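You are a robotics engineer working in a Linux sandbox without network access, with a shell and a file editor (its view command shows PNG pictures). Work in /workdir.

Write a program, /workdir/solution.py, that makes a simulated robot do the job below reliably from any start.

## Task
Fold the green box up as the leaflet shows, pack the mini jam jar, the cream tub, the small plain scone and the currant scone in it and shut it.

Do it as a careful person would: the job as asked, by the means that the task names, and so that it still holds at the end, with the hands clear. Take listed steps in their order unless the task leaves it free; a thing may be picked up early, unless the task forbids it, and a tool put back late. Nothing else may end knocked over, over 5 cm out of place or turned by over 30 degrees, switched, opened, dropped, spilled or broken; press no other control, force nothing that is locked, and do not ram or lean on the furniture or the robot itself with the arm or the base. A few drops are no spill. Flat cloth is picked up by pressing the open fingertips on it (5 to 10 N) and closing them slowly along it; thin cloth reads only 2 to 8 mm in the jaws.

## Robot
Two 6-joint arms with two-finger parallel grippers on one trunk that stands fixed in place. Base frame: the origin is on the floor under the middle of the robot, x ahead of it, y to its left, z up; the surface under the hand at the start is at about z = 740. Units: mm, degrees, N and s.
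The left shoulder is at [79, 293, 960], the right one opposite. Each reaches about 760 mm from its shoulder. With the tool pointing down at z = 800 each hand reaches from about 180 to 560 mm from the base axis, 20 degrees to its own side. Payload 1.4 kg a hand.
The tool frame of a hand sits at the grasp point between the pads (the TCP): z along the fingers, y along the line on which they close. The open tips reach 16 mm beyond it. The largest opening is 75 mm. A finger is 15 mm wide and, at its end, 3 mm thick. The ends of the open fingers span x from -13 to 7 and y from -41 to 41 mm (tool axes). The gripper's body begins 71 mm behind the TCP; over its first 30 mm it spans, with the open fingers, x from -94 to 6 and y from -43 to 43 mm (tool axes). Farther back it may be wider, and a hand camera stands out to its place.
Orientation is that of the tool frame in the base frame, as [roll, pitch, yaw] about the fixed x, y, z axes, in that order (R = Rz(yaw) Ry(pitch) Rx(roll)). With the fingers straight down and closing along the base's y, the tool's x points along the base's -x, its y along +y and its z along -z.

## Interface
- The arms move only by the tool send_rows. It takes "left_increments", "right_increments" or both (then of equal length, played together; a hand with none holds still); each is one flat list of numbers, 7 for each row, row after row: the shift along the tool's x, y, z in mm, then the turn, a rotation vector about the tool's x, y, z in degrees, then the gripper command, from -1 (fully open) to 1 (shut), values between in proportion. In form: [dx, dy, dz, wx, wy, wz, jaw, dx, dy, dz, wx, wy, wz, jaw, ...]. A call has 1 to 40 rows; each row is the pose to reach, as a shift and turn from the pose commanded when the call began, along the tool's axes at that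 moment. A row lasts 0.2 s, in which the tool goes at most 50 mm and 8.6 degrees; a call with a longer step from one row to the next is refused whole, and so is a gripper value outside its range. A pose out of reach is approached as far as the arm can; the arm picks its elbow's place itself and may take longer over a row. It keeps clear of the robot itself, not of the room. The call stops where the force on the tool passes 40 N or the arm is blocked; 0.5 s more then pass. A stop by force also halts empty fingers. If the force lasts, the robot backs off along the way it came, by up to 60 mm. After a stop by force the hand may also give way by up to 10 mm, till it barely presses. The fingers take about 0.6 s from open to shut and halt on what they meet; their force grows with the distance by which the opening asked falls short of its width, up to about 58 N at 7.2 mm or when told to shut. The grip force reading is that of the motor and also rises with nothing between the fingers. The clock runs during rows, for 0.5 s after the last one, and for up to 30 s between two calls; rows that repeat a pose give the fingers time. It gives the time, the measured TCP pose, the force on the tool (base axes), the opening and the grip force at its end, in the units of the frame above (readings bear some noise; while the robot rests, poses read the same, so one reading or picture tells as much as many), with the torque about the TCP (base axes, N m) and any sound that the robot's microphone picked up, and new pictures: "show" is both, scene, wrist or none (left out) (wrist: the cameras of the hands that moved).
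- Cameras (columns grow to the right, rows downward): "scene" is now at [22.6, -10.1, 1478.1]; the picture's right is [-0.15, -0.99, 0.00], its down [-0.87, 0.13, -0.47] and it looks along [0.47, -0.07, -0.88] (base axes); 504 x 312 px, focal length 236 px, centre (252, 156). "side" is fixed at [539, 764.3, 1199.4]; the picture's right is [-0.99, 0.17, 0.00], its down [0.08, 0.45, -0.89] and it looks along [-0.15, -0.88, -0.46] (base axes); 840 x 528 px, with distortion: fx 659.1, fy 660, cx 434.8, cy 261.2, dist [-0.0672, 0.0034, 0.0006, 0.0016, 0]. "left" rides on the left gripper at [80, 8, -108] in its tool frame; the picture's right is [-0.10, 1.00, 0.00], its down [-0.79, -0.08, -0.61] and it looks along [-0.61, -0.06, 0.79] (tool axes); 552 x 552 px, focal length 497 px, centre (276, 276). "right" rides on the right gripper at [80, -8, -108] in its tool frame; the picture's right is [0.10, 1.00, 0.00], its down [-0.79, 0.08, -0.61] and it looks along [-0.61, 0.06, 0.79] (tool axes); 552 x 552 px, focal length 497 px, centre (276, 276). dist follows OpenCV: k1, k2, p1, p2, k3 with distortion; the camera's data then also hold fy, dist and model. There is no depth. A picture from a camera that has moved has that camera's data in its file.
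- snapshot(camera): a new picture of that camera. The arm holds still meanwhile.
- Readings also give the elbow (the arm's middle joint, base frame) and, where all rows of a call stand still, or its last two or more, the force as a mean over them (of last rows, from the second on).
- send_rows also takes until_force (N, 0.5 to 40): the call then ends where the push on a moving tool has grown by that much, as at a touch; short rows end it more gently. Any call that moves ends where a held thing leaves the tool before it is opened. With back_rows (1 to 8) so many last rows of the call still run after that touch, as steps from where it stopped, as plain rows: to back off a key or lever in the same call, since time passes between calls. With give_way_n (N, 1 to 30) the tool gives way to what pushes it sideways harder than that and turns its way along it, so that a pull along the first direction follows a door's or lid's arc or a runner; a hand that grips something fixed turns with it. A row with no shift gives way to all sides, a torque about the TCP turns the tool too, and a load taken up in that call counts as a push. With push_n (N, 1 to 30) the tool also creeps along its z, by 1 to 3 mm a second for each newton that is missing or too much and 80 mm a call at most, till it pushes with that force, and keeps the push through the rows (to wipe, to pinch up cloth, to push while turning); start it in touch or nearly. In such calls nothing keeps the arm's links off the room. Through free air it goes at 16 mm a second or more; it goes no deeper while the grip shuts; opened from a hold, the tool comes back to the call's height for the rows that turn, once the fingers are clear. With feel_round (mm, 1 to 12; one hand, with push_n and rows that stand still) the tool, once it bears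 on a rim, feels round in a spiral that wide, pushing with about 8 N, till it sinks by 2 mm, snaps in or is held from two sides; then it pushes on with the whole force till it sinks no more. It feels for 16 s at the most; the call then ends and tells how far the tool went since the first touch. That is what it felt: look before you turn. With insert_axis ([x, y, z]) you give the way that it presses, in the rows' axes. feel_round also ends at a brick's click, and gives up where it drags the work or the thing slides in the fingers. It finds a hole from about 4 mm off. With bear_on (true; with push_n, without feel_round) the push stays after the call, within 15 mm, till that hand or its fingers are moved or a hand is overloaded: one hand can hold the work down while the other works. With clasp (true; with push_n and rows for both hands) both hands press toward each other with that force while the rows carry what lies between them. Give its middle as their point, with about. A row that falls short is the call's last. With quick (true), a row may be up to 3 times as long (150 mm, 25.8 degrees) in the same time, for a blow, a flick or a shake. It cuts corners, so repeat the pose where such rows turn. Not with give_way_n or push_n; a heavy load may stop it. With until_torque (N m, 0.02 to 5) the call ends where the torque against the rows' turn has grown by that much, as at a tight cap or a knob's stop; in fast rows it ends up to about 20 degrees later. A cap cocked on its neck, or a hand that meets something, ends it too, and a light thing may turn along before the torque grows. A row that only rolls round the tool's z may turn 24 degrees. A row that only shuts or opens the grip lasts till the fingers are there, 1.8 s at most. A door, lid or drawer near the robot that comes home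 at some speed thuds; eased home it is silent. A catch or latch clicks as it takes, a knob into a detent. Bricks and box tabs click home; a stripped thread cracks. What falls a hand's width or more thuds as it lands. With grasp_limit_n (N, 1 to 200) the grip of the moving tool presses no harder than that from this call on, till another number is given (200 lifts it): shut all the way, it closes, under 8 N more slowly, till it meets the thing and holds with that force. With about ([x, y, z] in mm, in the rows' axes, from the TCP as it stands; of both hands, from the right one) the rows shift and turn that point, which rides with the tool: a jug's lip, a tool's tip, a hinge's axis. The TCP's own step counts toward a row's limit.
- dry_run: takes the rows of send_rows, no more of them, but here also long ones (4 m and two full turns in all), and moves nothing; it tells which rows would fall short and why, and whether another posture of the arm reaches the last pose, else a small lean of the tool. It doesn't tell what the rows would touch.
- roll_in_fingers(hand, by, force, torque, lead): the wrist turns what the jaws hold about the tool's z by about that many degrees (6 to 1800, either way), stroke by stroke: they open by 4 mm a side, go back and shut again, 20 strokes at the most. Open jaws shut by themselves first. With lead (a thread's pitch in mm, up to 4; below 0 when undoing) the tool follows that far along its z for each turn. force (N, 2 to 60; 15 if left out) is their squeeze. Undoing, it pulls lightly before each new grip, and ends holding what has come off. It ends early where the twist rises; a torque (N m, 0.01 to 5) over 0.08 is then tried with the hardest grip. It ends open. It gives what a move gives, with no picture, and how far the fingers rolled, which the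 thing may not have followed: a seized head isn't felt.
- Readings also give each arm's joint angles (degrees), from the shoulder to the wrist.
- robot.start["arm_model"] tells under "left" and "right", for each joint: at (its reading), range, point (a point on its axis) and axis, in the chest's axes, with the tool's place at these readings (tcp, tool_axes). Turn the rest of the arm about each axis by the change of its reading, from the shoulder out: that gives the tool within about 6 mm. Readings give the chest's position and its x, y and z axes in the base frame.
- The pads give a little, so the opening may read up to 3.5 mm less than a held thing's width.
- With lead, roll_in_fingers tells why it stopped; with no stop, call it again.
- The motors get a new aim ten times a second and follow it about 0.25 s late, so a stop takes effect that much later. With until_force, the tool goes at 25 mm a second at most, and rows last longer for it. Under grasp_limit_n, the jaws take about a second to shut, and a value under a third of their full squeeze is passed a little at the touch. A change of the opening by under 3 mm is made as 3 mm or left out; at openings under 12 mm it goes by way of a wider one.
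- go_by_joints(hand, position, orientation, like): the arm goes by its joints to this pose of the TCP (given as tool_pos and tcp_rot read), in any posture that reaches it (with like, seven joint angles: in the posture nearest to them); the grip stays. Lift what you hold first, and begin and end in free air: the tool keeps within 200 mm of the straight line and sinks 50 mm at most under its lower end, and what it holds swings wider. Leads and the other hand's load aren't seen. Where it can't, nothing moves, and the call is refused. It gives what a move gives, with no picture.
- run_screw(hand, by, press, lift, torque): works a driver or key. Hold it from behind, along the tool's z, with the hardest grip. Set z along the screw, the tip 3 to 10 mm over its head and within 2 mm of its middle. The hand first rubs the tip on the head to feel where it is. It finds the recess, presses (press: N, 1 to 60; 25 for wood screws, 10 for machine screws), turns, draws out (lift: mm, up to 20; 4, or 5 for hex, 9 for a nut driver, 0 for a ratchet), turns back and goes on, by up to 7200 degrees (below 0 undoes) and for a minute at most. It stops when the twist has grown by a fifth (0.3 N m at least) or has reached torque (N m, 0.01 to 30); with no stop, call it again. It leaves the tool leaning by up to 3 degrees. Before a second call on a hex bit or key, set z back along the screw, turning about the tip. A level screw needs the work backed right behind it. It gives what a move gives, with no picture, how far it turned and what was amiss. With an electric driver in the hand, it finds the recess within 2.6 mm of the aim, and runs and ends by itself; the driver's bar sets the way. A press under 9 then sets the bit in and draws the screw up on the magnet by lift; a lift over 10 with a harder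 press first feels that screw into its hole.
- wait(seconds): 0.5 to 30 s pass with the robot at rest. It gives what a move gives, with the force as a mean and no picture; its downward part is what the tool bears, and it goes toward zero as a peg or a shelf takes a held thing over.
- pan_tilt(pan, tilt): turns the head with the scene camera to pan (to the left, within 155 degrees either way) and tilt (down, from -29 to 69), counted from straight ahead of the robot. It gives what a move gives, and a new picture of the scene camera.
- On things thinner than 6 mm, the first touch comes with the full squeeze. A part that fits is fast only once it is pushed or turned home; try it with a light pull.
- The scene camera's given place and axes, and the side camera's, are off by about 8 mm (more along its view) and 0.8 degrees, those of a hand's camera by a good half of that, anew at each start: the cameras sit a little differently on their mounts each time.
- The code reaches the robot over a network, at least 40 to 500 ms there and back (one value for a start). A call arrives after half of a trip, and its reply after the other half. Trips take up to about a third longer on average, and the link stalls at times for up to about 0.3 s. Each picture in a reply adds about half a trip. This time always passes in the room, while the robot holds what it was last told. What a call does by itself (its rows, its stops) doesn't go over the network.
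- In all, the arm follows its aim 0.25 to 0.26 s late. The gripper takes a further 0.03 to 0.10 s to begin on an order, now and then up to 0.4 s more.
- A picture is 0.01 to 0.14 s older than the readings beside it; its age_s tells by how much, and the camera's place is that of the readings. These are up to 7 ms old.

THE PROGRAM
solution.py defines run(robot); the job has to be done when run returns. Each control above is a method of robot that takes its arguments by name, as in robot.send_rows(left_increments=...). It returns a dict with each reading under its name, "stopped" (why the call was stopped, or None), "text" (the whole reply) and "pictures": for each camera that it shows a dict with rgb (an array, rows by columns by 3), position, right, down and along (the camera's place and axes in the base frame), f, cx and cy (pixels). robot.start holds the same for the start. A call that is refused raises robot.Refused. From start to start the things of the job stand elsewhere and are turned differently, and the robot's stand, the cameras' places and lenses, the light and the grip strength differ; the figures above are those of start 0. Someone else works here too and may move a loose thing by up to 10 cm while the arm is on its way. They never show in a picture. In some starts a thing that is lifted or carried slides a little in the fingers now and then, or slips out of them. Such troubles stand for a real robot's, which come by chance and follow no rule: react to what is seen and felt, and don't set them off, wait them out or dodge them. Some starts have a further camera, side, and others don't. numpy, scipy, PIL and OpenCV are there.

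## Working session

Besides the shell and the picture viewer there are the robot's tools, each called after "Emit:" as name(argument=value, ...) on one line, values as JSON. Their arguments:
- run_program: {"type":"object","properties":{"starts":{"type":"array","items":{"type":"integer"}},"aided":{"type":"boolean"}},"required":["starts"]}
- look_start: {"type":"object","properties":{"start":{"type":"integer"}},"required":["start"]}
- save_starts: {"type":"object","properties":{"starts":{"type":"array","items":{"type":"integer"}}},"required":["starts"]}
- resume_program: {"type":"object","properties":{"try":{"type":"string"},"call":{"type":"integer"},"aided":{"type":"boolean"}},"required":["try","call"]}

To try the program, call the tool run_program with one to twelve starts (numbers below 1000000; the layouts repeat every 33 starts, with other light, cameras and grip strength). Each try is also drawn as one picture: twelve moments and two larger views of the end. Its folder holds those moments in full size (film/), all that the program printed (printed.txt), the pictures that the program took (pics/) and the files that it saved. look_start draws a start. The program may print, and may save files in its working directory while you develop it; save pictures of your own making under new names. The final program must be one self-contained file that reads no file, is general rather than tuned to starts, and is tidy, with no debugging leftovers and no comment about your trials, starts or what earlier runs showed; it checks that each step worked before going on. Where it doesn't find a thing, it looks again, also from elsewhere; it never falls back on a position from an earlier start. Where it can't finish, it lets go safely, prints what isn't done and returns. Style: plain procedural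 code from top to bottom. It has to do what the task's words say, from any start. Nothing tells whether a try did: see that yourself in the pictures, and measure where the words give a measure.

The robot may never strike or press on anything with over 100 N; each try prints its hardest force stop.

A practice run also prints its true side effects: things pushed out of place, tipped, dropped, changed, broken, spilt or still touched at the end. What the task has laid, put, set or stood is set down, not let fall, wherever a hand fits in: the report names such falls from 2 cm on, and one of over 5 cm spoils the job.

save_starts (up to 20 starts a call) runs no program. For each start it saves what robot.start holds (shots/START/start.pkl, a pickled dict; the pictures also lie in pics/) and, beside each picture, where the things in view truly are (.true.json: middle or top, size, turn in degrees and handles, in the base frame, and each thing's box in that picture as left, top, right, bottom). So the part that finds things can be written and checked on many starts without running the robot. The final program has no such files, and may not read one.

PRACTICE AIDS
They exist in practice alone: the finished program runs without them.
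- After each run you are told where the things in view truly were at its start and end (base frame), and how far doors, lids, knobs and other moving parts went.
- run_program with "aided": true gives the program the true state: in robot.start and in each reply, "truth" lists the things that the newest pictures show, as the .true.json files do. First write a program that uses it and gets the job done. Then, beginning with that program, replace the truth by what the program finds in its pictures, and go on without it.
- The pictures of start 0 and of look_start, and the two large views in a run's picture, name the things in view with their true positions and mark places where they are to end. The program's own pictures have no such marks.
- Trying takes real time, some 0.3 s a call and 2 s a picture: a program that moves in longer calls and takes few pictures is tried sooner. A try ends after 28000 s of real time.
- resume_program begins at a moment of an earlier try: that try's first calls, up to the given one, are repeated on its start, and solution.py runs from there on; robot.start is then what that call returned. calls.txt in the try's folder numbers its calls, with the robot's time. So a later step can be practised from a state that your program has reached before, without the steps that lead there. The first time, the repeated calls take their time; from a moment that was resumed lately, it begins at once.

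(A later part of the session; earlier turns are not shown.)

```bash
cd /workdir && cat src/f_carry.py
```

```text
# ---------------------------------------------------------------- going about and looking

HEAD_TILT, HEAD_PANS = 58, (0, 18, -18)


def eased(hand, p):
    """The pose, leant toward the hand's shoulder as far as its reach asks."""
    way = S.arm[hand].links[0][:2] - p[:2]
    for extra in range(0, 60, 5):
        leant = p.copy()
        leant[4:6] += extra * way / np.linalg.norm(way)
        if reaches(hand, leant, margin=6):
            return leant
    return p


def line(start, end, step):
    return np.linspace(start, end, int(np.linalg.norm(end[:3] - start[:3]) / step) + 2)


def route(hand, p, height):
    """Poses that lead up to a height, across, and down to a pose."""
    start, end = (changed(q, z=max(q[2], height)) for q in (here(hand), p))
    return [eased(hand, q) for q in line(start, end, 80)] + [p]


def travel(hand, p, height=175):
    """Go to a pose by way of a height, and once more, higher up, if something is in the way."""
    for extra in (0, 60):
        went = move(hand, *route(hand, p, height + extra), step=40, spin=7, again=False)
        if went or np.linalg.norm(tip(hand) - p[:3]) < 20:
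            return
    raise Failed(f"the {hand} hand's way is barred")


def rest_pose(hand):
    return pose(SIDE[hand] * 415, 280, 280, 0, (0, -30), 75)


def rest(*hands):
    """Take hands out of the head camera's view of the table."""
    hands = [hand for hand in hands or HANDS if np.linalg.norm((here(hand) - rest_pose(hand))[:3]) > 30]
    if hands:
        move_both({hand: route(hand, rest_pose(hand), 175) for hand in hands}, step=40, spin=7, again=False)
    for hand in hands:
        if S.arm[hand].unsure:
            travel(hand, rest_pose(hand))
            jump(hand, rest_pose(hand))


def viewpoint(hand, target, height, yaw, lean=(0, 0), sight=(-78, 0, 124)):
    """A pose, with the fingertips at a height, from which a hand's camera sees a point."""
    way, best = S.arm[hand].links[0][:2] - target[:2], None
    for extra in range(0, 55, 5):
        p = pose(*target, yaw, lean + extra * way / np.linalg.norm(way), 75)
        axes = tool_pose(p)[1]
        ray = axes @ sight
        eye = target + ray * (height - target[2] + (axes @ (78, 0, -124))[2]) / ray[2]
        p[:3] = eye + axes @ (-78, 0, 124)
        joints, margin = joints_for(hand, p)
        if ray[2] < -30 and margin > 7:
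            best = p
            if joints[2] > 50:
                break
    return best


def head_shot(pan):
    """A picture by the head camera, which is turned aside for it if a pan is given."""
    if pan:
        call("pan_tilt", pan=pan, tilt=HEAD_TILT)
    shot = take("scene")
    if pan:
        call("pan_tilt", pan=0, tilt=HEAD_TILT)
    return shot


def look_from(hand, point, height, yaw, lean):
    """Correct the estimate by a hand's look at a point of the blank. The yaw is for the right hand.
    Returns whether the picture fitted."""
    s = SIDE[hand]
    p = viewpoint(hand, on_box(pose(*point))[:3], height, s * yaw, np.multiply(lean, (s, 1)))
    if p is None:
        return False
    travel(hand, p, max(130, height))
    shot = take(hand)
    if not S.arm[hand].mounted:
        fit_fingertips(shot)
    return fit_box(shot)


def locate_blank():
    """Find the flat blank with the head camera."""
    rest()
    for pan in HEAD_PANS:
        shot = head_shot(pan)
        score, box = find_blank(shot)
        if score > 0.5:
            expect(BOX, box, [8, 8, 2], afresh=True)
            fit_box(shot)
            S.x[BOX.stop - 1] = wrap(S.x[BOX][2])
            compare()  #DEV
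            return shot
    raise Failed("the flat box is not to be seen")


def calibrate():
    """Learn the arms' errors from pictures of the flat blank in several postures."""
    views = ((0, 20, 150, 0, (0, 0)), (60, -25, 110, 70, (0, 0)), (110, 15, 100, 0, (20, -10)),
             (0, -35, 90, 100, (0, -15)), (80, 105, 100, -30, (10, -25)))
    for hand, s in SIDE.items():
        for _ in range(3):
            locate_blank()
            seen = [look_from(hand, (*turned((s * x, y), -S.x[BOX][2]) + (0, 45), 0), height, yaw, lean)
                    for x, y, height, yaw, lean in views]
            compare()  #DEV
            if sum(seen) > 1:
                break
        else:
            raise Failed(f"the {hand} hand's camera does not find the box")


# ---------------------------------------------------------------- picking and placing

TIPS_UP, LIFTED, STRAY = 12, 40, 130
# For each kind of thing, the opening that the jaws go for and the force that they may use. They pass
# a small force by some newtons, and a scone dents at 7, so its grip is kept light by the opening.
GRIPS = {"jar": (0, 20), "tub": (0, 10), "scone": (41.5, 3)}


def square(middle, half, cell):
    steps = np.arange(-half, half + cell, cell)
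    return middle + np.stack(np.meshgrid(steps, steps), -1)


def spot_all(shot, places, names):
    """Note where the named things stand. One that was seen before is looked for only so far from there as
    it may have been moved. Returns the names of those that did not show plainly."""
    missing = list(names)
    for kind in {THINGS[name] for name in names}:
        alike = [name for name in THINGS if THINGS[name] == kind]
        for p in spot_things(shot, kind, places, 0.44, [S.things[name] for name in alike if name in S.things]):
            away = {name: np.linalg.norm(S.things[name] - p) if name in S.things else STRAY for name in alike}
            near = [name for name in alike if name in missing and away[name] <= STRAY]
            if near and all(away[name] > 35 for name in alike if name not in missing):
                name = min(near, key=away.get)
                S.things[name] = p
                missing.remove(name)
    log("spotted", {n: S.things[n].round() for n in names if n not in missing}, missing)  #DEV
    return missing


def search(spots, missing):
    """Look down on one spot after another with a hand's camera, from high above everything, till the
    missing things have shown. Returns the names of those that have not."""
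    for spot in spots:
        hand = "left" if spot[0] < 0 else "right"
        out = spot - S.arm[hand].links[0][:2]
        p = viewpoint(hand, np.r_[spot, 30], 265, np.degrees(np.arctan2(-out[0], out[1])), sight=(-45, 0, 124))
        if missing and p is not None and crowding(hand, p, None) < 1:
            rest(OTHER[hand])
            travel(hand, p, 280)
            missing = spot_all(take(hand), square(spot, 240, 3), missing)
    return missing


def find_things(names):
    """Find things with the head camera. The hands' cameras look for those that do not show: where they
    last were, where the head sees something like them, and then all over the table."""
    rest()
    shot = take("scene")
    missing = spot_all(shot, TABLE, names)
    missing = search([S.things[name] for name in missing if name in S.things], missing)
    if missing:
        S.things = {name: place for name, place in S.things.items() if name not in missing}
        hints = [p for name in missing for p in spot_things(shot, THINGS[name], TABLE, 0.15)
                 if all(np.linalg.norm(p - q) > 35 for q in S.things.values())]
        missing = search(hints + [np.array([x, y]) for x in (-520, -320, -110, 110, 320, 480)
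                                  for y in (280, 440, 600)], missing)
    if missing:
        raise Failed(f"the {missing[0]} is not to be seen")
    rest()


def spot_closely(hand, name):
    """Where a thing stands by a hand's camera, if that is near where it is thought to be."""
    found = spot_things(take(hand), THINGS[name], square(S.things[name], 135, 1.5), 0.3, shyness=0.3)
    others = [S.things[other] for other in S.things if other != name]
    found = [p for p in found if abs(p - S.things[name]).max() < 60
             and all(np.linalg.norm(p - q) > 25 for q in others)]
    log("close", name, [p - S.things[name] for p in found], found)  #DEV
    return found[0] if found else None


def still_there(hand, name):
    """Whether a hand's camera sees a thing just where it was."""
    places = square(S.things[name], 105, 1.5)
    fit, away = thing_scores(take(hand), THINGS[name], places)[0], np.linalg.norm(places - S.things[name], axis=2)
    log("there", name, round(fit[away < 5].max(), 2), round(fit[away < 30].max(), 2))  #DEV
    return fit[away < 5].max() > 0.66 * max(fit[away < 30].max(), 0.45)


def grasp_pose(place, yaw, lean, gap=75, z=TIPS_UP):
    """Jaws round an upright thing, the hand leaning toward its camera, which stays off the table."""
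    ahead = turned((0, np.interp(lean, (0, 21, 47, 51), (-4.6, 0, 5.8, 1))), yaw)
    return pose(*place + ahead, z + 2.2 * max(lean - 47, 0), yaw, turned((0, -lean), yaw), gap)


def crowding(hand, p, name):
    """By how many mm a hand in a pose comes too near to anything but the named thing."""
    joints, margin = joints_for(hand, p)
    if margin < 5 or not reaches(hand, changed(p, (0, 0, 50))):
        return np.inf
    spheres = body_spheres(hand, joints, p[6])
    centres = spheres[:-7, :3]
    if platform_room(spheres) < 12 or (spheres[:, 0] + spheres[:, 3]).max() > S.table_end - 15:
        return np.inf
    gaps = [np.hypot(np.maximum(room(S.air_room, centres), 0), np.maximum(centres[:, 2] - 145, 0)) - 12]
    gaps += [np.hypot(np.maximum(np.linalg.norm(centres[:, :2] - place, axis=1) - 26, 0),
                      np.maximum(centres[:, 2] - 42, 0)) - 6
             for other, place in S.things.items() if other != name]
    if crease("back") > 45:
        local = np.c_[turned(spheres[:, :2] - S.x[BOX][:2], -S.x[BOX][2]), spheres[:, 2]]
        for middle, half in (((0, 0, 0), (110, 65, 70)), ((0, 65, 0), (150, 8, 250))):
            gaps.append(np.linalg.norm(np.maximum(abs(local - middle) - half, 0), axis=1) - 8)
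    return sum(max((spheres[:len(gap), 3] - gap).max(), 0) for gap in gaps)


def best_grasp(name, place, hands, leans, tried=()):
    """Cost, hand, yaw and lean of the best way to hold a thing at a place. Yaws tried in vain cost more."""
    options = []
    for hand in hands:
        out = place - S.arm[hand].links[0][:2]
        for twist in (0, 20, -20, 45, -45, 70, -70, 90, -90):
            yaw = np.degrees(np.arctan2(-out[0], out[1])) + twist
            cost = abs(twist) / 20 + np.linalg.norm(out) / 200 + 2 * sum(abs(yaw - other) < 30 for other in tried)
            options += [(cost + crowding(hand, grasp_pose(place, yaw, lean), name) + abs(lean - 22) / 15
                         + 4 * max(lean - 47, 0), hand, yaw, lean) for lean in leans]
    return min(options)


def set_jaws(hand, gap, **options):
    move(hand, *[changed(here(hand), gap=gap)] * 6, **options)


def holds(hand):
    """Whether a thing is in the jaws. If they feel next to nothing, they are read again at rest, and then
    shut a little farther to find out."""
    for attempt in range(4):
        gap, force = S.reply[hand + "_finger_gap"], S.reply[hand + "_grasp_force"]
        if force >= 1 or gap < 33 or attempt == 3:
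            break
        log("feel", gap, force)  #DEV
        if attempt == 0:
            call("wait", seconds=0.5)
        else:
            set_jaws(hand, gap - 3.2)
    return force >= 1 and 33 <= gap < 66


def bring(hand, *poses, step=22):
    """Take the held thing through poses. Returns whether it is still in the jaws."""
    for _ in range(2):
        if not holds(hand) or move(hand, *[changed(p, gap=here(hand)[6]) for p in poses],
                                   step=step, spin=5, again=False):
            break
        poses = S.to_go[hand]
    kept = holds(hand)
    if S.held and not kept:
        S.things[S.held[1]], S.held = tip(hand)[:2], None
    return kept


def grip(hand, name, p):
    """Go down round a thing and lift it. Returns whether it came along."""
    move(hand, p, step=12)
    if tip(hand)[2] < p[2] + 8:
        gap, force = GRIPS[THINGS[name]]
        set_jaws(hand, gap, grasp_limit_n=force)
        state(hand, f"closed {name} {S.reply[hand + '_grasp_force']}")  #DEV
        if bring(hand, changed(p, z=LIFTED), step=12):
            S.held = hand, name, p
            return True
    set_jaws(hand, 75, grasp_limit_n=200)
    return False


def pick(name, hands, leans):
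    """Take a thing up, looking for it anew if it has gone. Returns the hand and its lean, or None
    if these hands and leans do not get at it."""
    tried = []
    for attempt in range(8):
        cost, hand, yaw, lean = best_grasp(name, S.things[name], hands, leans, tried)
        log("grasp", name, round(cost, 1), hand, round(yaw), lean)  #DEV
        if np.isinf(cost):
            return None
        rest(OTHER[hand])
        view = viewpoint(hand, np.r_[S.things[name], 30], 150, yaw, sight=(-45, 0, 124))
        travel(hand, grasp_pose(S.things[name], yaw, lean, z=62) if view is None else view)
        place = spot_closely(hand, name)
        if place is not None:
            S.things[name], p = place, grasp_pose(place, yaw, lean)
            if crowding(hand, p, name) > cost + 5:
                continue
            travel(hand, changed(p, z=58), 100)
            if (attempt > 3 or still_there(hand, name)) and grip(hand, name, p):
                return hand, lean
        tried.append(yaw)
        find_things([name])
    raise Failed(f"the {name} could not be picked up")


def laden_crowding(hand, name, p):
    """By how many mm a hand, and the thing in it, come too near to anything else."""
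    lack = [66 - np.linalg.norm(p[:2] - place) for other, place in S.things.items() if other != name and p[2] < 64]
    lack += [38 - room(S.air_room, p)] if p[2] < 150 else []
    return crowding(hand, changed(p, gap=50), name) + max([0, *lack])


def carry(hand, name, p):
    """Carry the held thing to above a pose. It goes round what is in the way rather than high over it."""
    way, least = (p - here(hand))[:3] * (1, 1, 0), np.inf
    aside = np.cross(Z, way) / max(np.linalg.norm(way), 1)
    for height, detour in [*itertools.product((LIFTED, 66, 100), (0, 60, -60, 130, -130)), (160, 0)]:
        cost = (height / 40) ** 2 + abs(detour) / 50
        if cost < least:
            start, end = changed(here(hand), z=height), changed(p, z=height)
            middle = changed((start + end) / 2, detour * aside)
            poses = [eased(hand, q) for q in [*line(start, middle, 45), *line(middle, end, 45)[1:]]]
            cost += max(laden_crowding(hand, name, q) for q in poses[1:])
            if cost <= least:
                least, best = cost, poses
                chosen = height, detour  #DEV
    log("carry", *chosen, round(np.linalg.norm(way)), np.round(least))  #DEV
    return bring(hand, *best)


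def set_down(hand, name, *poses):
    """Lower the held thing through poses and open the jaws. Returns whether it came along."""
    bring(hand, *poses[:-1], changed(poses[-1], 12 * Z), step=12)
    arrived = bring(hand, changed(poses[-1], -Z), step=4)
    state(hand, f"put {name} {S.reply[hand + '_grasp_force']}")  #DEV
    set_jaws(hand, 2 * KINDS[THINGS[name]][0] + 10, grasp_limit_n=200)
    S.held = None
    move(hand, eased(hand, changed(here(hand), z=max(here(hand)[2], 60))), step=20)
    return arrived


# ---------------------------------------------------------------- making room

OUTLINE = EDGE_POINT[EDGE_CUT][::3, :2]
# Where leaning grippers come low while they fold: half width, and from and to in y.
WORK_ZONES = ((395, -100, 110), (330, -175, 215), (200, -260, 500))
# For each stage of the folding: whether the lid still lies low, the box's best and least distance
# from the robot, the turns that it may have, and the discs about it (x, y, radius) that have to be free.
STAGES = {
    "sides": (False, 388, 378, [0],
              ((-315, 20, 90), (315, 20, 90), (175, 140, 15), (147, 110, 10), (87, 155, 10), (0, 165, 10))),
    "left ears": (True, 388, 388, [0], ((-270, 110, 45),)),
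    "first ear": (True, 400, 320, [0, -10, -20], ((200, 145, 20), (250, 155, 20), (320, 135, 15))),
    "front wall": (True, 400, 395, [0], ()),
}


def blank_crowding(box, margin):
    """How badly the flat blank fits at a place."""
    points = turned(OUTLINE, box[2]) + box[:2]
    return (np.sum(np.maximum(margin - room(S.air_room, points), 0) ** 2)
            + np.sum(np.maximum(PLATFORM_Y - points[:, 1], 0) ** 2))


def choose_sites():
    """A place for each stage of the folding. They differ only as far as a cramped table asks."""
    S.sites, last = {}, 0
    for stage, (lid_low, best, nearest, turns, discs) in STAGES.items():
        def cost(site):
            lack = [max(radius - room(S.air_room, site[:2] + turned(spot, site[2])), 0) for *spot, radius in discs]
            return (lid_low * blank_crowding(site, 28) + 8 * np.sum(np.square(lack))
                    + 0.1 * (site[0] - last) ** 2 + 0.5 * (site[1] - best) ** 2 + 60 * abs(site[2]))

        S.sites[stage] = min((np.array([x, y, yaw], float) for x in range(-240, 101, 5)
                              for y in range(best, nearest - 1, -5) for yaw in turns), key=cost)
        last = S.sites[stage][0]


def next_stage(box, site):
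    """Where to drag the blank next on its way to a site."""
    def rubbing(step, margin):
        return sum(blank_crowding(box + step * share, margin) for share in (0.5, 1, (1, 1, 0.5), (0.6, 0.6, 1)))

    way = np.r_[site[:2] - box[:2], wrap(site[2] - box[2])]
    stages = max(np.linalg.norm(way[:2]) / 60, abs(way[2]) / 16)
    if stages < 0.35 or stages < 1 and rubbing(way, 15) < 30:
        return box + way
    way /= max(np.ceil(stages), 2)
    shifts = [np.array([x, y, 0]) for x in range(-48, 49, 12) for y in range(-48, 49, 12)]
    return box + way + min(shifts, key=lambda shift: shift @ shift + rubbing(way + shift, 32))


def in_the_way(site, margin):
    """The cells of the table's map that the blank crosses on its way to a site or that the folding needs."""
    box, cells = S.x[BOX], on_blank(TABLE, S.x[BOX], margin + 30)
    for _ in range(14):
        box = next_stage(box, site)
        cells |= on_blank(TABLE, box, margin + 35)
    for stage, (lid_low, *_) in STAGES.items():
        x, y = turned(TABLE - S.sites[stage][:2], -S.sites[stage][2]).transpose(2, 0, 1)
        for half, near, far in WORK_ZONES[lid_low:]:
            cells |= (abs(x) < half + margin) & (y > near - margin) & (y < far + margin)
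    return cells


def parking_place(name, tolls, hand, lean):
    """Cost, place and pose of the best place to which a hand with this lean can bring a thing."""
    places = TABLE[::3, ::3].reshape(-1, 2)
    costs = np.linalg.norm(places - S.things[name], axis=1) / 20 + tolls[::3, ::3].ravel()
    costs += 5 * np.maximum(50 - room(S.floor_room, places), 0) + np.maximum(100 - room(S.air_room, places), 0)
    span = np.linalg.norm(places - S.arm[hand].links[0][:2], axis=1)
    costs += np.maximum(span - 455 - 4.5 * lean, 0) + np.maximum(span - 540, 0) / 10
    costs += np.maximum(340 - places[:, 1], 0) + 2 * np.maximum(abs(places[:, 0]) - 550, 0)
    for other in S.things.keys() - {name}:
        costs += 3 * np.maximum(110 - np.linalg.norm(places - S.things[other], axis=1), 0)
    best = np.inf, None, None
    for k in np.argsort(costs)[:240:6]:
        if costs[k] < best[0] - 4:
            cost, _, yaw, _ = best_grasp(name, places[k], [hand], [lean])
            if cost + costs[k] < best[0]:
                best = cost + costs[k], places[k], grasp_pose(places[k], yaw, lean)
    return best


def park(name, tolls):
    """Move a thing to a better place. The tolls tell how bad each cell of the table's map is."""
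    for _ in range(5):
        grasps = [best_grasp(name, S.things[name], [hand], [lean])
                  for hand in HANDS for lean in (5, 14, 22, 32, 42, 47, 51)]
        plans = [(cost, hand, lean, *parking_place(name, tolls, hand, lean))
                 for cost, hand, _, lean in grasps if cost < min(grasps)[0] + 12]
        _, hand, lean, cost, place, p = min(plans, key=lambda plan: plan[0] + plan[3], default=[None] * 6)
        if place is None:
            raise Failed(f"the {name} cannot be moved out of the way")
        if pick(name, [hand], [lean]):
            log("park", name, place, np.round(cost), lean)  #DEV
            carry(hand, name, p)
            if set_down(hand, name, p):
                S.things[name] = place
                return
            find_things([name])
    raise Failed(f"the {name} could not be moved")


def clear_site(site):
    """Move the things that are in the way of the folding. If there is no room on a thing's own side,
    it goes to the middle, and from there with the other hand."""
    for _ in range(10):
        find_things(THINGS)
        needed = in_the_way(site, 0)
        names = [name for name in THINGS if room(1.0 * needed, S.things[name]) > 0.5]
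        if not names:
            return
        name = min(names, key=lambda n: best_grasp(n, S.things[n], HANDS, (22, 42))[0])
        middle = (abs(TABLE[..., 0]) < 20) & (abs(S.things[name][0]) > 80)
        park(name, np.where(middle, 20, 1000 * in_the_way(site, 18)))
    raise Failed("there is no room to fold the box")


def stroke(hand, a, b, most_lean):
    """Poses at either end of a pressing fingertip's way between two points, or None where it has no room."""
    s = SIDE[hand]
    for yaw, out, ahead in ((0, 25, 0), (0, 20, -25), (90, 0, -25), (90, 0, 15)):
        ends = [eased(hand, pose(*q, 3, s * yaw, (s * out, ahead))) for q in (a, b)]
        if all(q[1] > S.table_front + 25 and np.linalg.norm(q[4:6]) < most_lean and crowding(hand, q, None) < 12
               and platform_room(hand_spheres(hand, changed(q, (0, -25, -35)))) > 10 for q in ends):
            return ends
    return None


def drag(goal):
    """Slide the blank with a pressing fingertip of each hand. It follows them only in part, and turns
    with them only if they are far apart."""
    box = S.x[BOX].copy()
    first, last = box - 0.2 * (goal - box), box + (goal - box) * (1.05, 1.05, 1.4)
    ways = [[turned(spot, q[2]) + q[:2] for q in (first, last)]
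            for spot in ((-165, 0), (165, 0), (0, 195), (0, -65), (-60, 70), (60, 70))]
    pairs = [(left, right) for left in ways for right in ways if min(right[k][0] - left[k][0] for k in (0, 1)) > 60]
    pairs.sort(key=lambda pair: -np.linalg.norm(pair[0][0] - pair[1][0]))
    for most_lean, (left, right) in itertools.product((62, 90), pairs):
        pair = {"left": stroke("left", *left, most_lean), "right": stroke("right", *right, most_lean)}
        if all(pair.values()) and all(hands_apart(a, b) > 15 for a, b in zip(*pair.values())):
            break
    else:
        raise Failed("the hands do not reach the flat box")
    log("pair", [q[0][:6].round() for q in pair.values()])  #DEV
    move_both({hand: route(hand, changed(a, z=12), 120) for hand, (a, b) in pair.items()}, step=35, spin=7)
    move_both({hand: [a, changed(a, push=-7 * Z)] for hand, (a, b) in pair.items()}, step=8)
    pull = {hand: 3.5 * (b - a)[:3] / max(np.linalg.norm((b - a)[:3]), 10) - 7 * Z for hand, (a, b) in pair.items()}
    count = int(max(np.linalg.norm((b - a)[:3]) for a, b in pair.values()) / 9) + 2
    move_both({hand: [changed(q, push=pull[hand]) for q in np.linspace(a, b, count)] + [changed(b, push=-7 * Z)]
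               for hand, (a, b) in pair.items()}, step=12)
    move_both({hand: [b, changed(b, z=40)] for hand, (a, b) in pair.items()}, step=15)
    log("dragged", box, "->", goal)  #DEV


def bring_blank(site):
    """Drag the blank to the site, with its lid away from the robot."""
    for attempt in range(22):
        locate_blank()
        slack = 1 + attempt // 8
        if np.linalg.norm(S.x[BOX][:2] - site[:2]) < 9 * slack and abs(S.x[BOX][2] - site[2]) < 3 * slack:
            return
        clear_site(site)
        drag(next_stage(S.x[BOX], site))
    raise Failed("the flat box could not be slid into place")


def get_ready():
    """Look round, learn the arms' errors, and lay the blank out with room about it."""
    for hand in HANDS:
        jump(hand, rest_pose(hand))
    call("pan_tilt", pan=0, tilt=HEAD_TILT)
    calibrate()
    shot = locate_blank()
    spot_all(shot, TABLE, THINGS)
    map_room(shot)
    find_things(THINGS)
    map_room(shot)
    choose_sites()
    site = S.sites["first ear"]
    log("site", S.sites)  #DEV
    save("cal")  #DEV
    bring_blank(site)
    calibrate()
    bring_blank(site)
    clear_site(site)
```

```bash
cd /workdir && cat src/a_base.py src/b_model.py src/c_move.py
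```

```text
"""Fold the flat mailer box, pack the four cream-tea things in it and shut it.

Lengths are in mm and angles in degrees. The work is done in the table frame: x to the robot's
right, y ahead of it, z up from the table top. The box frame has its origin in the middle of the
box's floor, x toward its right side wall and y toward its lid.
"""
import itertools
import re
from types import SimpleNamespace

import cv2
import numpy as np
from scipy import ndimage
from scipy.optimize import lsq_linear
from scipy.spatial.transform import Rotation

HANDS = ("left", "right")
SIDE = {"left": -1, "right": 1}
OTHER = {"left": "right", "right": "left"}
TABLE_AXES = np.array([[0.0, -1, 0], [1, 0, 0], [0, 0, 1]])
TABLE_ORIGIN = np.array([0.0, 0, 740])
X, Y, Z = np.eye(3)

S = SimpleNamespace()


class Failed(Exception):
    """A step could not be done."""


def turn(vector):
    """Rotation matrix of a rotation vector."""
    return cv2.Rodrigues(np.radians(np.array(vector, float)))[0]


def turn_vector(matrix):
    return Rotation.from_matrix(matrix).as_rotvec(degrees=True)


def turned(point, angle):
    """A point of the plane, turned about the origin."""
    return np.asarray(point, float) @ turn(Z * angle)[:2, :2].T


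def sin(angle):
    return np.sin(np.radians(angle))


def cos(angle):
    return np.cos(np.radians(angle))


def wrap(angle):
    return (angle + 180) % 360 - 180


# ---------------------------------------------------------------- the blank

CARD = 3.0
WALL_Y, LID_Y, TUCK_Y = 61.5, 127.3, 247.5
EAR_X, SIDE_X, TOP_X, INNER_X, EDGE_X, WING_X = 99.6, 103.3, 169.3, 176.0, 237.9, 91.3


def mirrored(outline, x=-1, y=1):
    return [(x * a, y * b) for a, b in reversed(outline)]


def whole(half, x=-1, y=1):
    return half + mirrored(half, x, y)


def make_panels():
    """Name -> parent, a point and the axis of its crease, and its outline on the flat blank."""
    ear = [(EAR_X, 64.2), (151, 64.2), (155.4, 68), (155.4, 110), (128, 123.3), (EAR_X, 125)]
    wing = [(WING_X, 129.5), (105, 133), (117, 140.3), (132, 156), (147.4, 181), (147.4, 221),
            (WING_X, 240)]
    tuck = [(87, TUCK_Y), (87, 288), (84, 297.5), (77, 304.5), (67, 307.8)]
    front = [(0, -117), (7, -119), (10.5, -127), (EAR_X, -127), (EAR_X, -WALL_Y)]
    panels = {
        "floor": (None, (0, WALL_Y), -X, whole([(SIDE_X, -WALL_Y), (SIDE_X, WALL_Y)])),
        "front": ("floor", (0, -WALL_Y), -X, front + mirrored(front[1:])),
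        "back": ("floor", (0, WALL_Y), X, whole([(EAR_X, WALL_Y), (EAR_X, LID_Y)])),
        "lid": ("back", (0, LID_Y), X, whole([(WING_X, LID_Y), (WING_X, TUCK_Y)])),
        "tuck": ("lid", (0, TUCK_Y), X, whole(tuck)),
    }
    for hand, s in SIDE.items():
        for name, parent, x, outline in (
                ("outer", "floor", SIDE_X, whole([(SIDE_X, -62.5), (TOP_X, -62.5)], 1, -1)),
                ("top", hand + " outer", TOP_X, whole([(TOP_X, -59), (INNER_X, -58.7)], 1, -1)),
                ("inner", hand + " top", INNER_X, whole([(INNER_X, -58.7), (EDGE_X, -55.8)], 1, -1)),
                ("front ear", "front", EAR_X, mirrored(ear, 1, -1)),
                ("back ear", "back", EAR_X, ear),
                ("wing", "lid", WING_X, wing)):
            panels[f"{hand} {name}"] = (parent, (s * x, 0), -s * Y,
                                        outline if s > 0 else mirrored(outline))
    return panels


PANELS = make_panels()
NAMES = list(PANELS)
SLOTS = [[(x, y), (x, y + 25.5), (x + 5.5, y + 25.5), (x + 5.5, y)]
         for x in (-98.5, 93) for y in (-45, 19.5)]


def make_blank_map():
    """Picture of the flat blank, 2 pixels a mm, that holds each panel's number plus one."""
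    image = np.zeros((1300, 1300), np.uint8)
    shapes = [(k + 1, PANELS[name][3]) for k, name in enumerate(NAMES)] + [(0, s) for s in SLOTS]
    for value, outline in shapes:
        cv2.fillPoly(image, [np.int32((np.array(outline) + 325) * 16)], value, shift=3)
    return image


BLANK_MAP = make_blank_map()


def panel_at(points):
    """Number of the panel at each point of the flat blank, -1 where there is none."""
    cell = np.clip(np.round((points[..., :2] + 325) * 2), 0, 1299).astype(int)
    return BLANK_MAP[cell[..., 1], cell[..., 0]].astype(int) - 1


def make_edges():
    """Points along all panels' edges: panel, place, outward normal, and whether the edge is cut."""
    shapes = [(k, PANELS[name][3]) for k, name in enumerate(NAMES)] + [(0, s) for s in SLOTS]
    rows = []
    for k, outline in shapes:
        corners = np.array(outline, float)
        for a, b in zip(corners, np.roll(corners, -1, 0)):
            length = np.linalg.norm(b - a)
            count = int(length / 4.5)
            normal = np.array([b[1] - a[1], a[0] - b[0]]) / length
            rows += [(k, *(a + (b - a) * (i + 0.5) / count), 0, *normal, 0) for i in range(count)]
    rows = np.array(rows)
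    rows = rows[(abs(rows[:, 1]) < EDGE_X - 0.5) | (abs(abs(rows[:, 2]) - 32) > 12)]
    cut = panel_at(rows[:, 1:4] + rows[:, 4:7]) < 0
    return rows[:, 0].astype(int), rows[:, 1:4], rows[:, 4:7], cut


EDGE_PANEL, EDGE_POINT, EDGE_NORMAL, EDGE_CUT = make_edges()

# The estimate is one vector: each arm's errors, the head camera's, the box's place, its creases.
# The floor's "crease" is its tilt against the table: the blank can rock back on its lid.
ARM = {"left": 0, "right": 32}
HEAD = slice(64, 70)
BOX = slice(70, 73)
CREASE = {name: 73 + k for k, name in enumerate(NAMES)}
SIZE = 73 + len(NAMES)


def panel_frames(x):
    """Rotation and shift that take each panel's middle plane from the flat blank to the table."""
    frames = {None: (turn(Z * x[BOX][2]), np.array([*x[BOX][:2], CARD / 2]))}
    for name in NAMES:
        parent, point, axis, _ = PANELS[name]
        point = np.array([*point, 0.0])
        rotation, shift = frames[parent]
        fold = turn(axis * x[CREASE[name]])
        frames[name] = (rotation @ fold, shift + rotation @ (point - fold @ point))
    return np.array([frames[name][0] for name in NAMES]), np.array([frames[name][1] for name in NAMES])


def carries(name, child):
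    """Whether folding the crease of one panel moves the other."""
    return child is not None and (name == child or carries(name, PANELS[child][0]))


CARRIED = {name: np.array([carries(name, child) for child in NAMES]) for name in CREASE}


def crease(name):
    return S.x[CREASE[name]]


def expect(index, value=None, spread=0.0, afresh=False):
    """Tell the estimate that some of its entries may have changed."""
    index = np.atleast_1d(np.arange(SIZE)[index])
    if afresh:
        S.cov[index] = 0
        S.cov[:, index] = 0
    if value is not None:
        S.x[index] = value
    S.cov[index, index] += np.square(spread)


def expect_crease(name, angle, spread):
    expect(CREASE[name], angle, spread, afresh=True)


# ---------------------------------------------------------------- the arms

JOINTS = [0, 1, 3, 4, 5, 6]
STIFFNESS = np.array([80, 80, 80, 10, 10, 10]) * 1000.0
FRICTION_LAG = np.array([0.27, 0.7, 0.57, 0.42, 0.47, 0.42])
SERVO_BIAS = np.array([0, 0, -0.2, 0.05, 0, 0])
BACKLASH = np.array([0.17, 0.05, 0.03, 0.07, 0.04, 0.06])
# Spread of an arm's errors: joint zeros, the six links, the stand's tilt, the camera's mount.
ARM_SPREAD = np.r_[0.8, 0.8, 0.8, 2.2, 1.8, 3, [6] * 3, [2] * 15, 0.4, 0.4, 3.5, 2, 5, [0.3] * 3]
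STRAIGHTEST_ELBOW = 22
PLATFORM_Y, PLATFORM_HIGH = 160, 125
FINGERS_DOWN = np.array([[0.0, -1, 0], [-1, 0, 0], [0, 0, -1]])


def read_pose(hand):
    place = TABLE_AXES @ (np.array(S.reply[hand + "_tool_pos"]) - TABLE_ORIGIN)
    axes = Rotation.from_euler("xyz", S.reply[hand + "_tcp_rot"], degrees=True).as_matrix()
    return place, TABLE_AXES @ axes


def make_arm(hand):
    model = S.reply["arm_model"][hand]
    chest = np.array(S.reply["chest position"]) - TABLE_ORIGIN
    axes = np.array(model["axis"])[JOINTS] @ TABLE_AXES.T
    points = (np.r_[np.array(model["point"])[JOINTS], [model["tcp"]]] + chest) @ TABLE_AXES.T
    limits = np.array(model["range"])[JOINTS]
    limits[2, 0] = STRAIGHTEST_ELBOW
    return SimpleNamespace(
        zero=np.array(model["at"])[JOINTS], limits=limits,
        axes=axes / np.linalg.norm(axes, axis=1)[:, None], links=np.diff(points, axis=0, prepend=0),
        tool=Rotation.from_matrix(TABLE_AXES @ np.array(model["tool_axes"]).T).as_matrix(),
        way=np.zeros(6), mount=None, sightings=[], mounted=False, unsure=False)


def chain(hand, joints, errors=np.zeros(32)):
    """The tool's place and axes at these joint angles, and each joint's point, axis and frame."""
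    arm = S.arm[hand]
    frame, place = turn([*errors[24:26], 0]), arm.links[0] + errors[6:9]
    points, axes, frames = [], [], []
    for i in range(6):
        points.append(place)
        axes.append(frame @ arm.axes[i])
        frame = frame @ turn(arm.axes[i] * (joints[i] + errors[i] - arm.zero[i]))
        frames.append(frame)
        place = place + frame @ (arm.links[i + 1] + (errors[9 + 3 * i:12 + 3 * i] if i < 5 else 0))
    return place, frame @ arm.tool, np.array(points), np.array(axes), frames


def arm_errors(hand, x=None):
    return (S.x if x is None else x)[ARM[hand]:ARM[hand] + 32]


def joint_margin(hand, joints):
    limits = S.arm[hand].limits
    return min((joints - limits[:, 0]).min(), (limits[:, 1] - joints).min())


def solve_joints(hand, place, axes, joints, errors=np.zeros(32)):
    """Joint angles for a tool pose, and how far the nearest one is from its limit."""
    for _ in range(40):
        got_place, got_axes, points, joint_axes, _ = chain(hand, joints, errors)
        miss = np.r_[place - got_place, 3.5 * turn_vector(axes @ got_axes.T)]
        if abs(miss).max() < 0.1:
            return joints, joint_margin(hand, joints)
        slope = np.r_[np.radians(np.cross(joint_axes, got_place - points)).T, 3.5 * joint_axes.T]
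        step = np.linalg.solve(slope.T @ slope + 0.005 * np.eye(6), slope.T @ miss)
        joints = joints + step * min(1, 20 / abs(step).max())
    return joints, -99.0


def read_joints(hand):
    rough = np.array(S.reply[hand + "_joint angles"])[JOINTS]
    return solve_joints(hand, *read_pose(hand), rough)[0]


def link_angles(hand):
    return read_joints(hand) - BACKLASH * S.arm[hand].way


def true_pose(hand):
    return chain(hand, link_angles(hand), arm_errors(hand))[:2]


def body_spheres(hand, joints, gap):
    """The gripper, its camera, the wrist and the forearm as rows of centre and radius."""
    place, axes, points, _, _ = chain(hand, joints, arm_errors(hand))
    rods = [((-43, 0, -95), (-43, 0, -175), 31), ((-10, 0, -112), (70, 0, -112), 10),
            ((87, 0, -112), (87, 0, -112), 24)]
    for s in (-1, 1):
        y = s * gap / 2
        rods += [((2, y + s * 2, 11), (0, y + s * 5, -12), 6),
                 ((-4, y + s * 9, -26), (-4, y + s * 12, -50), 12),
                 ((-12, y + s * 4, -2), (-42, y + s * 8, -33), 7),
                 ((-28, y + s * 11, -45), (-84, y + s * 11, -58), 12),
                 ((-10, s * 22, -72), (-80, s * 22, -72), 20)]
    rods = [(place + axes @ a, place + axes @ b, r) for a, b, r in rods]
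    wrist = place + axes @ (-43, 0, -168)
    housing = wrist + (points[4] - wrist) * 72 / np.linalg.norm(points[4] - wrist)
    rods += [(wrist, housing, 32), (housing, points[3], 34), (points[3], points[2], 36),
             (points[2], points[1], 36)]
    return np.array([(*c, r) for a, b, r in rods
                     for c in np.linspace(a, b, int(np.linalg.norm(b - a) / r) + 2)])


def platform_room(spheres):
    """How far a hand and its forearm are from the platform that the robot stands on."""
    beyond = np.maximum(spheres[:-7, 1:3] - (PLATFORM_Y, PLATFORM_HIGH), 0)
    return (np.linalg.norm(beyond, axis=1) - spheres[:-7, 3]).min()


# ---------------------------------------------------------------- moving

def pose(x, y, z, yaw=0, lean=(0, 0), gap=0, finger=0, push=(0, 0, 0), bear=0):
    """A hand's pose. At yaw 0 its camera is toward the robot and its jaws close along x; lean tips
    its body toward x and y. The place is that of the middle between the fingertips, or with finger
    1 or -1 that of the inner edge of the fingertip that is on the right or left at yaw 0.
    push is the force in N with which that point is to bear on what it meets there, or with bear the
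    point that lies so far up the fingers."""
    return np.array([x, y, z, yaw, *lean, gap, finger, *push, bear], float)


def pose_of(point, axes, gap=0, finger=0, push=(0, 0, 0), bear=0):
    """The pose with the tool's axes as given."""
    up = -axes[:, 2]
    lean = up[:2] * np.degrees(np.arccos(min(up[2], 1))) / max(np.linalg.norm(up[:2]), 1e-9)
    level = turn([lean[1], -lean[0], 0]) @ axes
    yaw = np.degrees(np.arctan2(level[0, 0], -level[1, 0]))
    return pose(*point, yaw, lean, gap, finger, push, bear)


def changed(p, shift=(0, 0, 0), z=None, gap=None, push=(0, 0, 0)):
    p = p.copy()
    p[:3] += shift
    p[8:11] = push
    p[2], p[6] = p[2] if z is None else z, p[6] if gap is None else gap
    return p


def on_box(p):
    """A pose given in the box frame, in the table frame."""
    x, y, yaw = S.x[BOX]
    return np.r_[turned(p[:2], yaw) + (x, y), p[2], p[3] + yaw, turned(p[4:6], yaw), p[6:8],
                 turned(p[8:10], yaw), p[10:]]


def to_box(point):
    return np.r_[turned(point[:2] - S.x[BOX][:2], -S.x[BOX][2]), point[2:3]]


def tip_offset(p):
    return np.array([2, -p[7] * p[6] / 2, 16])


def tool_pose(p):
    axes = turn([-p[5], p[4], 0]) @ turn(Z * p[3]) @ FINGERS_DOWN
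    return p[:3] - axes @ tip_offset(p), axes


def tip(hand):
    """Where the point of the hand that its last pose named has truly got to."""
    place, axes = true_pose(hand)
    return place + axes @ tip_offset(S.arm[hand].goal)


def joints_for(hand, p, near=None):
    if near is None:
        out = p[:2] - S.arm[hand].links[0][:2]
        heading = -SIDE[hand] * np.degrees(np.arctan2(out[0], out[1]))
        near = np.array([heading, 30, 90, 60, 90, 0.0])
        near[5] = heading - SIDE[hand] * p[3]
    return solve_joints(hand, *tool_pose(p), near, arm_errors(hand))


def nearest_joints(hand, p, near):
    """Joint angles for a pose. Where their limits do not allow it, the tool's turn gives way."""
    joints, margin = joints_for(hand, p, near)
    if margin > 3:
        return joints
    low, high = S.arm[hand].limits.T + [[3], [-3]]
    joints, axes = np.clip(near, low, high), tool_pose(p)[1]
    for _ in range(30):
        place, got_axes, points, joint_axes, _ = chain(hand, joints, arm_errors(hand))
        place = place + got_axes @ tip_offset(p)
        miss = np.r_[p[:3] - place, 0.3 * turn_vector(axes @ got_axes.T), np.zeros(6)]
        slope = np.r_[np.radians(np.cross(joint_axes, place - points)).T, 0.3 * joint_axes.T, 0.1 * np.eye(6)]
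        step = lsq_linear(slope, miss, (np.maximum(low - joints, -10), np.minimum(high - joints, 10)), "bvls").x
        joints = joints + step
        if abs(step).max() < 0.03:
            break
    note_bend(hand, p, miss)  #DEV
    if np.linalg.norm(miss[:3]) > 6:
        raise Failed(f"the {hand} hand does not reach {p[:3].round()}")
    return joints


def reaches(hand, *poses, margin=4):
    return all(joints_for(hand, p)[1] > margin for p in poses)


def hand_spheres(hand, p):
    return body_spheres(hand, joints_for(hand, p)[0], p[6])


def hands_apart(left, right):
    """How near the two arms come to each other in these poses."""
    a, b = hand_spheres("left", left), hand_spheres("right", right)
    return (np.linalg.norm(a[:, None, :3] - b[:, :3], axis=2) - a[:, 3:] - b[:, 3]).min()


def call(name, **arguments):
    reply = getattr(S.robot, name)(**arguments)
    S.calls += 1  #DEV
    note_truth(reply)  #DEV
    S.heard += reply.get("heard") or ""
    if "left_tool_pos" in reply:
        S.reply = reply
    return reply


def jump(hand, p):
    """Go by the joints through free air. This also fixes the pose that later rows start from."""
    arm = S.arm[hand]
    joints = nearest_joints(hand, p, joints_for(hand, p)[0])
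    place, axes = chain(hand, joints)[:2]
    angles = Rotation.from_matrix(TABLE_AXES.T @ axes).as_euler("xyz", degrees=True)
    call("go_by_joints", hand=hand, position=(TABLE_AXES.T @ place + TABLE_ORIGIN).tolist(),
         orientation=angles.tolist(), like=np.insert(joints, 2, 0).tolist())
    arm.way = np.sign(joints - arm.joints)
    arm.command, arm.joints, arm.goal, arm.unsure = (place, axes), joints, changed(p, gap=arm.goal[6]), False


def plan_rows(hand, poses, step, spin):
    """Rows along straight lines through the poses, led so as to make up for the joints' friction.
    Fast ones slow down at the end, or the soft arm would swing."""
    arm = S.arm[hand]
    joints, way, rows = arm.joints, arm.way, []
    for number, (start, end) in enumerate(zip([arm.goal, *poses], poses)):
        (a, a_axes), (b, b_axes) = tool_pose(start), tool_pose(end)
        swing = np.linalg.norm(turn_vector(b_axes @ a_axes.T))
        length = np.linalg.norm(b - a) + 2.5 * np.linalg.norm(end[8:11] - start[8:11])
        count = int(max(length / step, max(swing, abs(end[3] - start[3])) / spin)) + 1
        slowing = number == len(poses) - 1 and length > 30 and step > 19
        for share in 1 - np.linspace(1, 0, count * (1 + slowing) + 1)[1:] ** (1 + slowing):
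            p = start + (end - start) * share
            solved = nearest_joints(hand, p, joints)
            points, axes = chain(hand, solved, arm_errors(hand))[2:4]
            levers = p[:3] - p[11] * tool_pose(p)[1][:, 2] - points
            solved = solved + np.degrees(np.cross(axes, levers) @ p[8:11] / STIFFNESS)
            solved = np.clip(solved, arm.limits[:, 0] + 1.5, arm.limits[:, 1] - 1.5)
            way, joints = np.clip(way + (solved - joints) / 0.1, -1, 1), solved
            command = chain(hand, joints + SERVO_BIAS + (FRICTION_LAG + BACKLASH) * way)[:2]
            last = rows[-1][0] if rows else arm.command
            shift, swing = command[0] - last[0], turn_vector(command[1] @ last[1].T)
            parts = int(max(np.linalg.norm(shift) / 49, np.linalg.norm(swing) / 8.5)) + 1
            rows += [((last[0] + shift * i / parts, turn(swing * i / parts) @ last[1]), p, joints, way, number)
                     for i in range(1, parts + 1)]
        note_room(hand, end)  #DEV
    return rows


def move_both(paths, step=30, spin=6, again=True, **options):
    """Play a path for each named hand. If a bump stops the robot, go on once more, slowly.
    Returns whether the paths were played to their ends; if not, S.to_go has the rest of them."""
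    plans = {hand: plan_rows(hand, poses, step, spin) for hand, poses in paths.items()}
    total, to_go = max(map(len, plans.values())), {}
    for first in range(0, total, 40):
        arguments = {}
        for hand, rows in plans.items():
            arm, numbers = S.arm[hand], []
            place, axes = arm.command
            for k in range(first, min(first + 40, total)):
                arm.command, arm.goal, arm.joints, arm.way, _ = rows[min(k, len(rows) - 1)]
                numbers += [*(arm.command[0] - place) @ axes, *turn_vector(axes.T @ arm.command[1]),
                            np.clip(1 - arm.goal[6] / 37.5, -1, 1)]
            arguments[hand + "_increments"] = [float(n) for n in numbers]
        reply = call("send_rows", **arguments, **options)
        early = re.search(r"(stopped in|as far as the arm can:) row (\d+)", reply["text"])
        if early or reply["stopped"]:
            log("STOP", where(), reply["stopped"], [l for l in reply["text"].split("\n") if "short" in l])  #DEV
            for hand, rows in plans.items():
                arm, row = S.arm[hand], rows[min(first + int(early[2]) if early else total, len(rows)) - 1]
                arm.command, arm.goal, arm.joints, arm.way, number = row
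                arm.unsure, to_go[hand] = True, paths[hand][number:]
            if reply["stopped"]:
                recover(plans)
            S.to_go = to_go
            return bool(reply["stopped"]) and again and move_both(to_go, step / 2, spin, False, **options)
    note_move(plans)  #DEV
    return True


def recover(moving):
    """A stop makes both arms forget what they were told. A hand that held still takes up its push again."""
    goals = {hand: here(hand) for hand in HANDS}
    for hand in HANDS:
        take_stock(hand)
        S.arm[hand].unsure = True
    for hand, p in goals.items():
        if hand not in moving and p[8:11].any():
            move(hand, p, step=8, again=False)


def move(hand, *poses, **options):
    return move_both({hand: poses}, **options)


def give(hand):
    """The matrix of how many mm the point of the hand yields for each newton."""
    points, axes = chain(hand, S.arm[hand].joints)[2:4]
    levers = np.cross(axes, here(hand)[:3] - points)
    return levers.T @ (levers / STIFFNESS[:, None])


def steer(hand, poses, most=4):
    """Go through poses against a load, adding to their push what it takes to get there.
    Returns False where something holds the hand back."""
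    extra = np.zeros(3)
    for p in poses:
        for _ in range(3):
            move(hand, changed(p, push=p[8:11] + extra), step=8)
            lag = p[:3] - tip(hand)
            state(hand, (p[8:11].round(1), extra.round(1))); peek("", hand)  #DEV
            extra = np.clip(extra + 0.6 * np.linalg.solve(give(hand) + np.eye(3), lag), -most, most)
            if np.linalg.norm(lag) < 4.5:
                break
        if np.linalg.norm(lag) > 21:
            return False
    return True


def sweep(hand, pose_at, angle, end, force, most, rise=0.05, stride=13):
    """Push a panel round from one angle to another. The arm is soft, so it is told both the place
    and the push, which grows by the rise for each degree and by what the hand still lags.
    Returns the angle reached and the last push."""
    for _ in range(int((end - angle) / stride) + 6):
        goal = min(angle + stride, end)
        p, way = pose_at(goal), (pose_at(goal + 0.5) - pose_at(goal - 0.5))[:3]
        pace = np.linalg.norm(way)
        way, force = way / pace, min(force + rise * (goal - angle), most)
        if not move(hand, changed(p, push=p[8:11] + way * force), step=14):
            break
        lag = (p[:3] - tip(hand)) @ way
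        log("sweep", round(goal), "lag", round(lag, 1), "force", round(force, 1), to_box(tip(hand)))  #DEV
        angle = goal - lag / pace
        if angle > end - 3 or (goal, force) == (end, most):
            break
        force = np.clip(force + 0.7 * lag / (way @ give(hand) @ way), 0, most)
    return angle, force


def take_stock(hand):
    """Take the pose that the arm reads for the one it was last told."""
    arm = S.arm[hand]
    place, axes = true_pose(hand)
    arm.goal = pose_of(place + axes @ tip_offset(arm.goal), axes, *arm.goal[6:8])
    arm.command, arm.joints = read_pose(hand), read_joints(hand)


def here(hand):
    return S.arm[hand].goal.copy()


def set_up(robot):
    S.robot, S.reply = robot, robot.start
    S.calls = 0  #DEV
    S.x = np.zeros(SIZE)
    S.cov = np.diag(np.r_[ARM_SPREAD, ARM_SPREAD, [8] * 3, [0.8] * 3, np.zeros(SIZE - 70)] ** 2)
    S.arm = {hand: make_arm(hand) for hand in HANDS}
    S.things, S.packed, S.held, S.heard = {}, [], None, ""
    for hand, arm in S.arm.items():
        arm.goal = pose(0, 0, 0, gap=75)
        take_stock(hand)
        place, axes = read_pose(hand)
        eye, view = given_camera(S.reply["pictures"][hand])
        arm.mount = ((eye - place) @ axes, axes.T @ view)
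```

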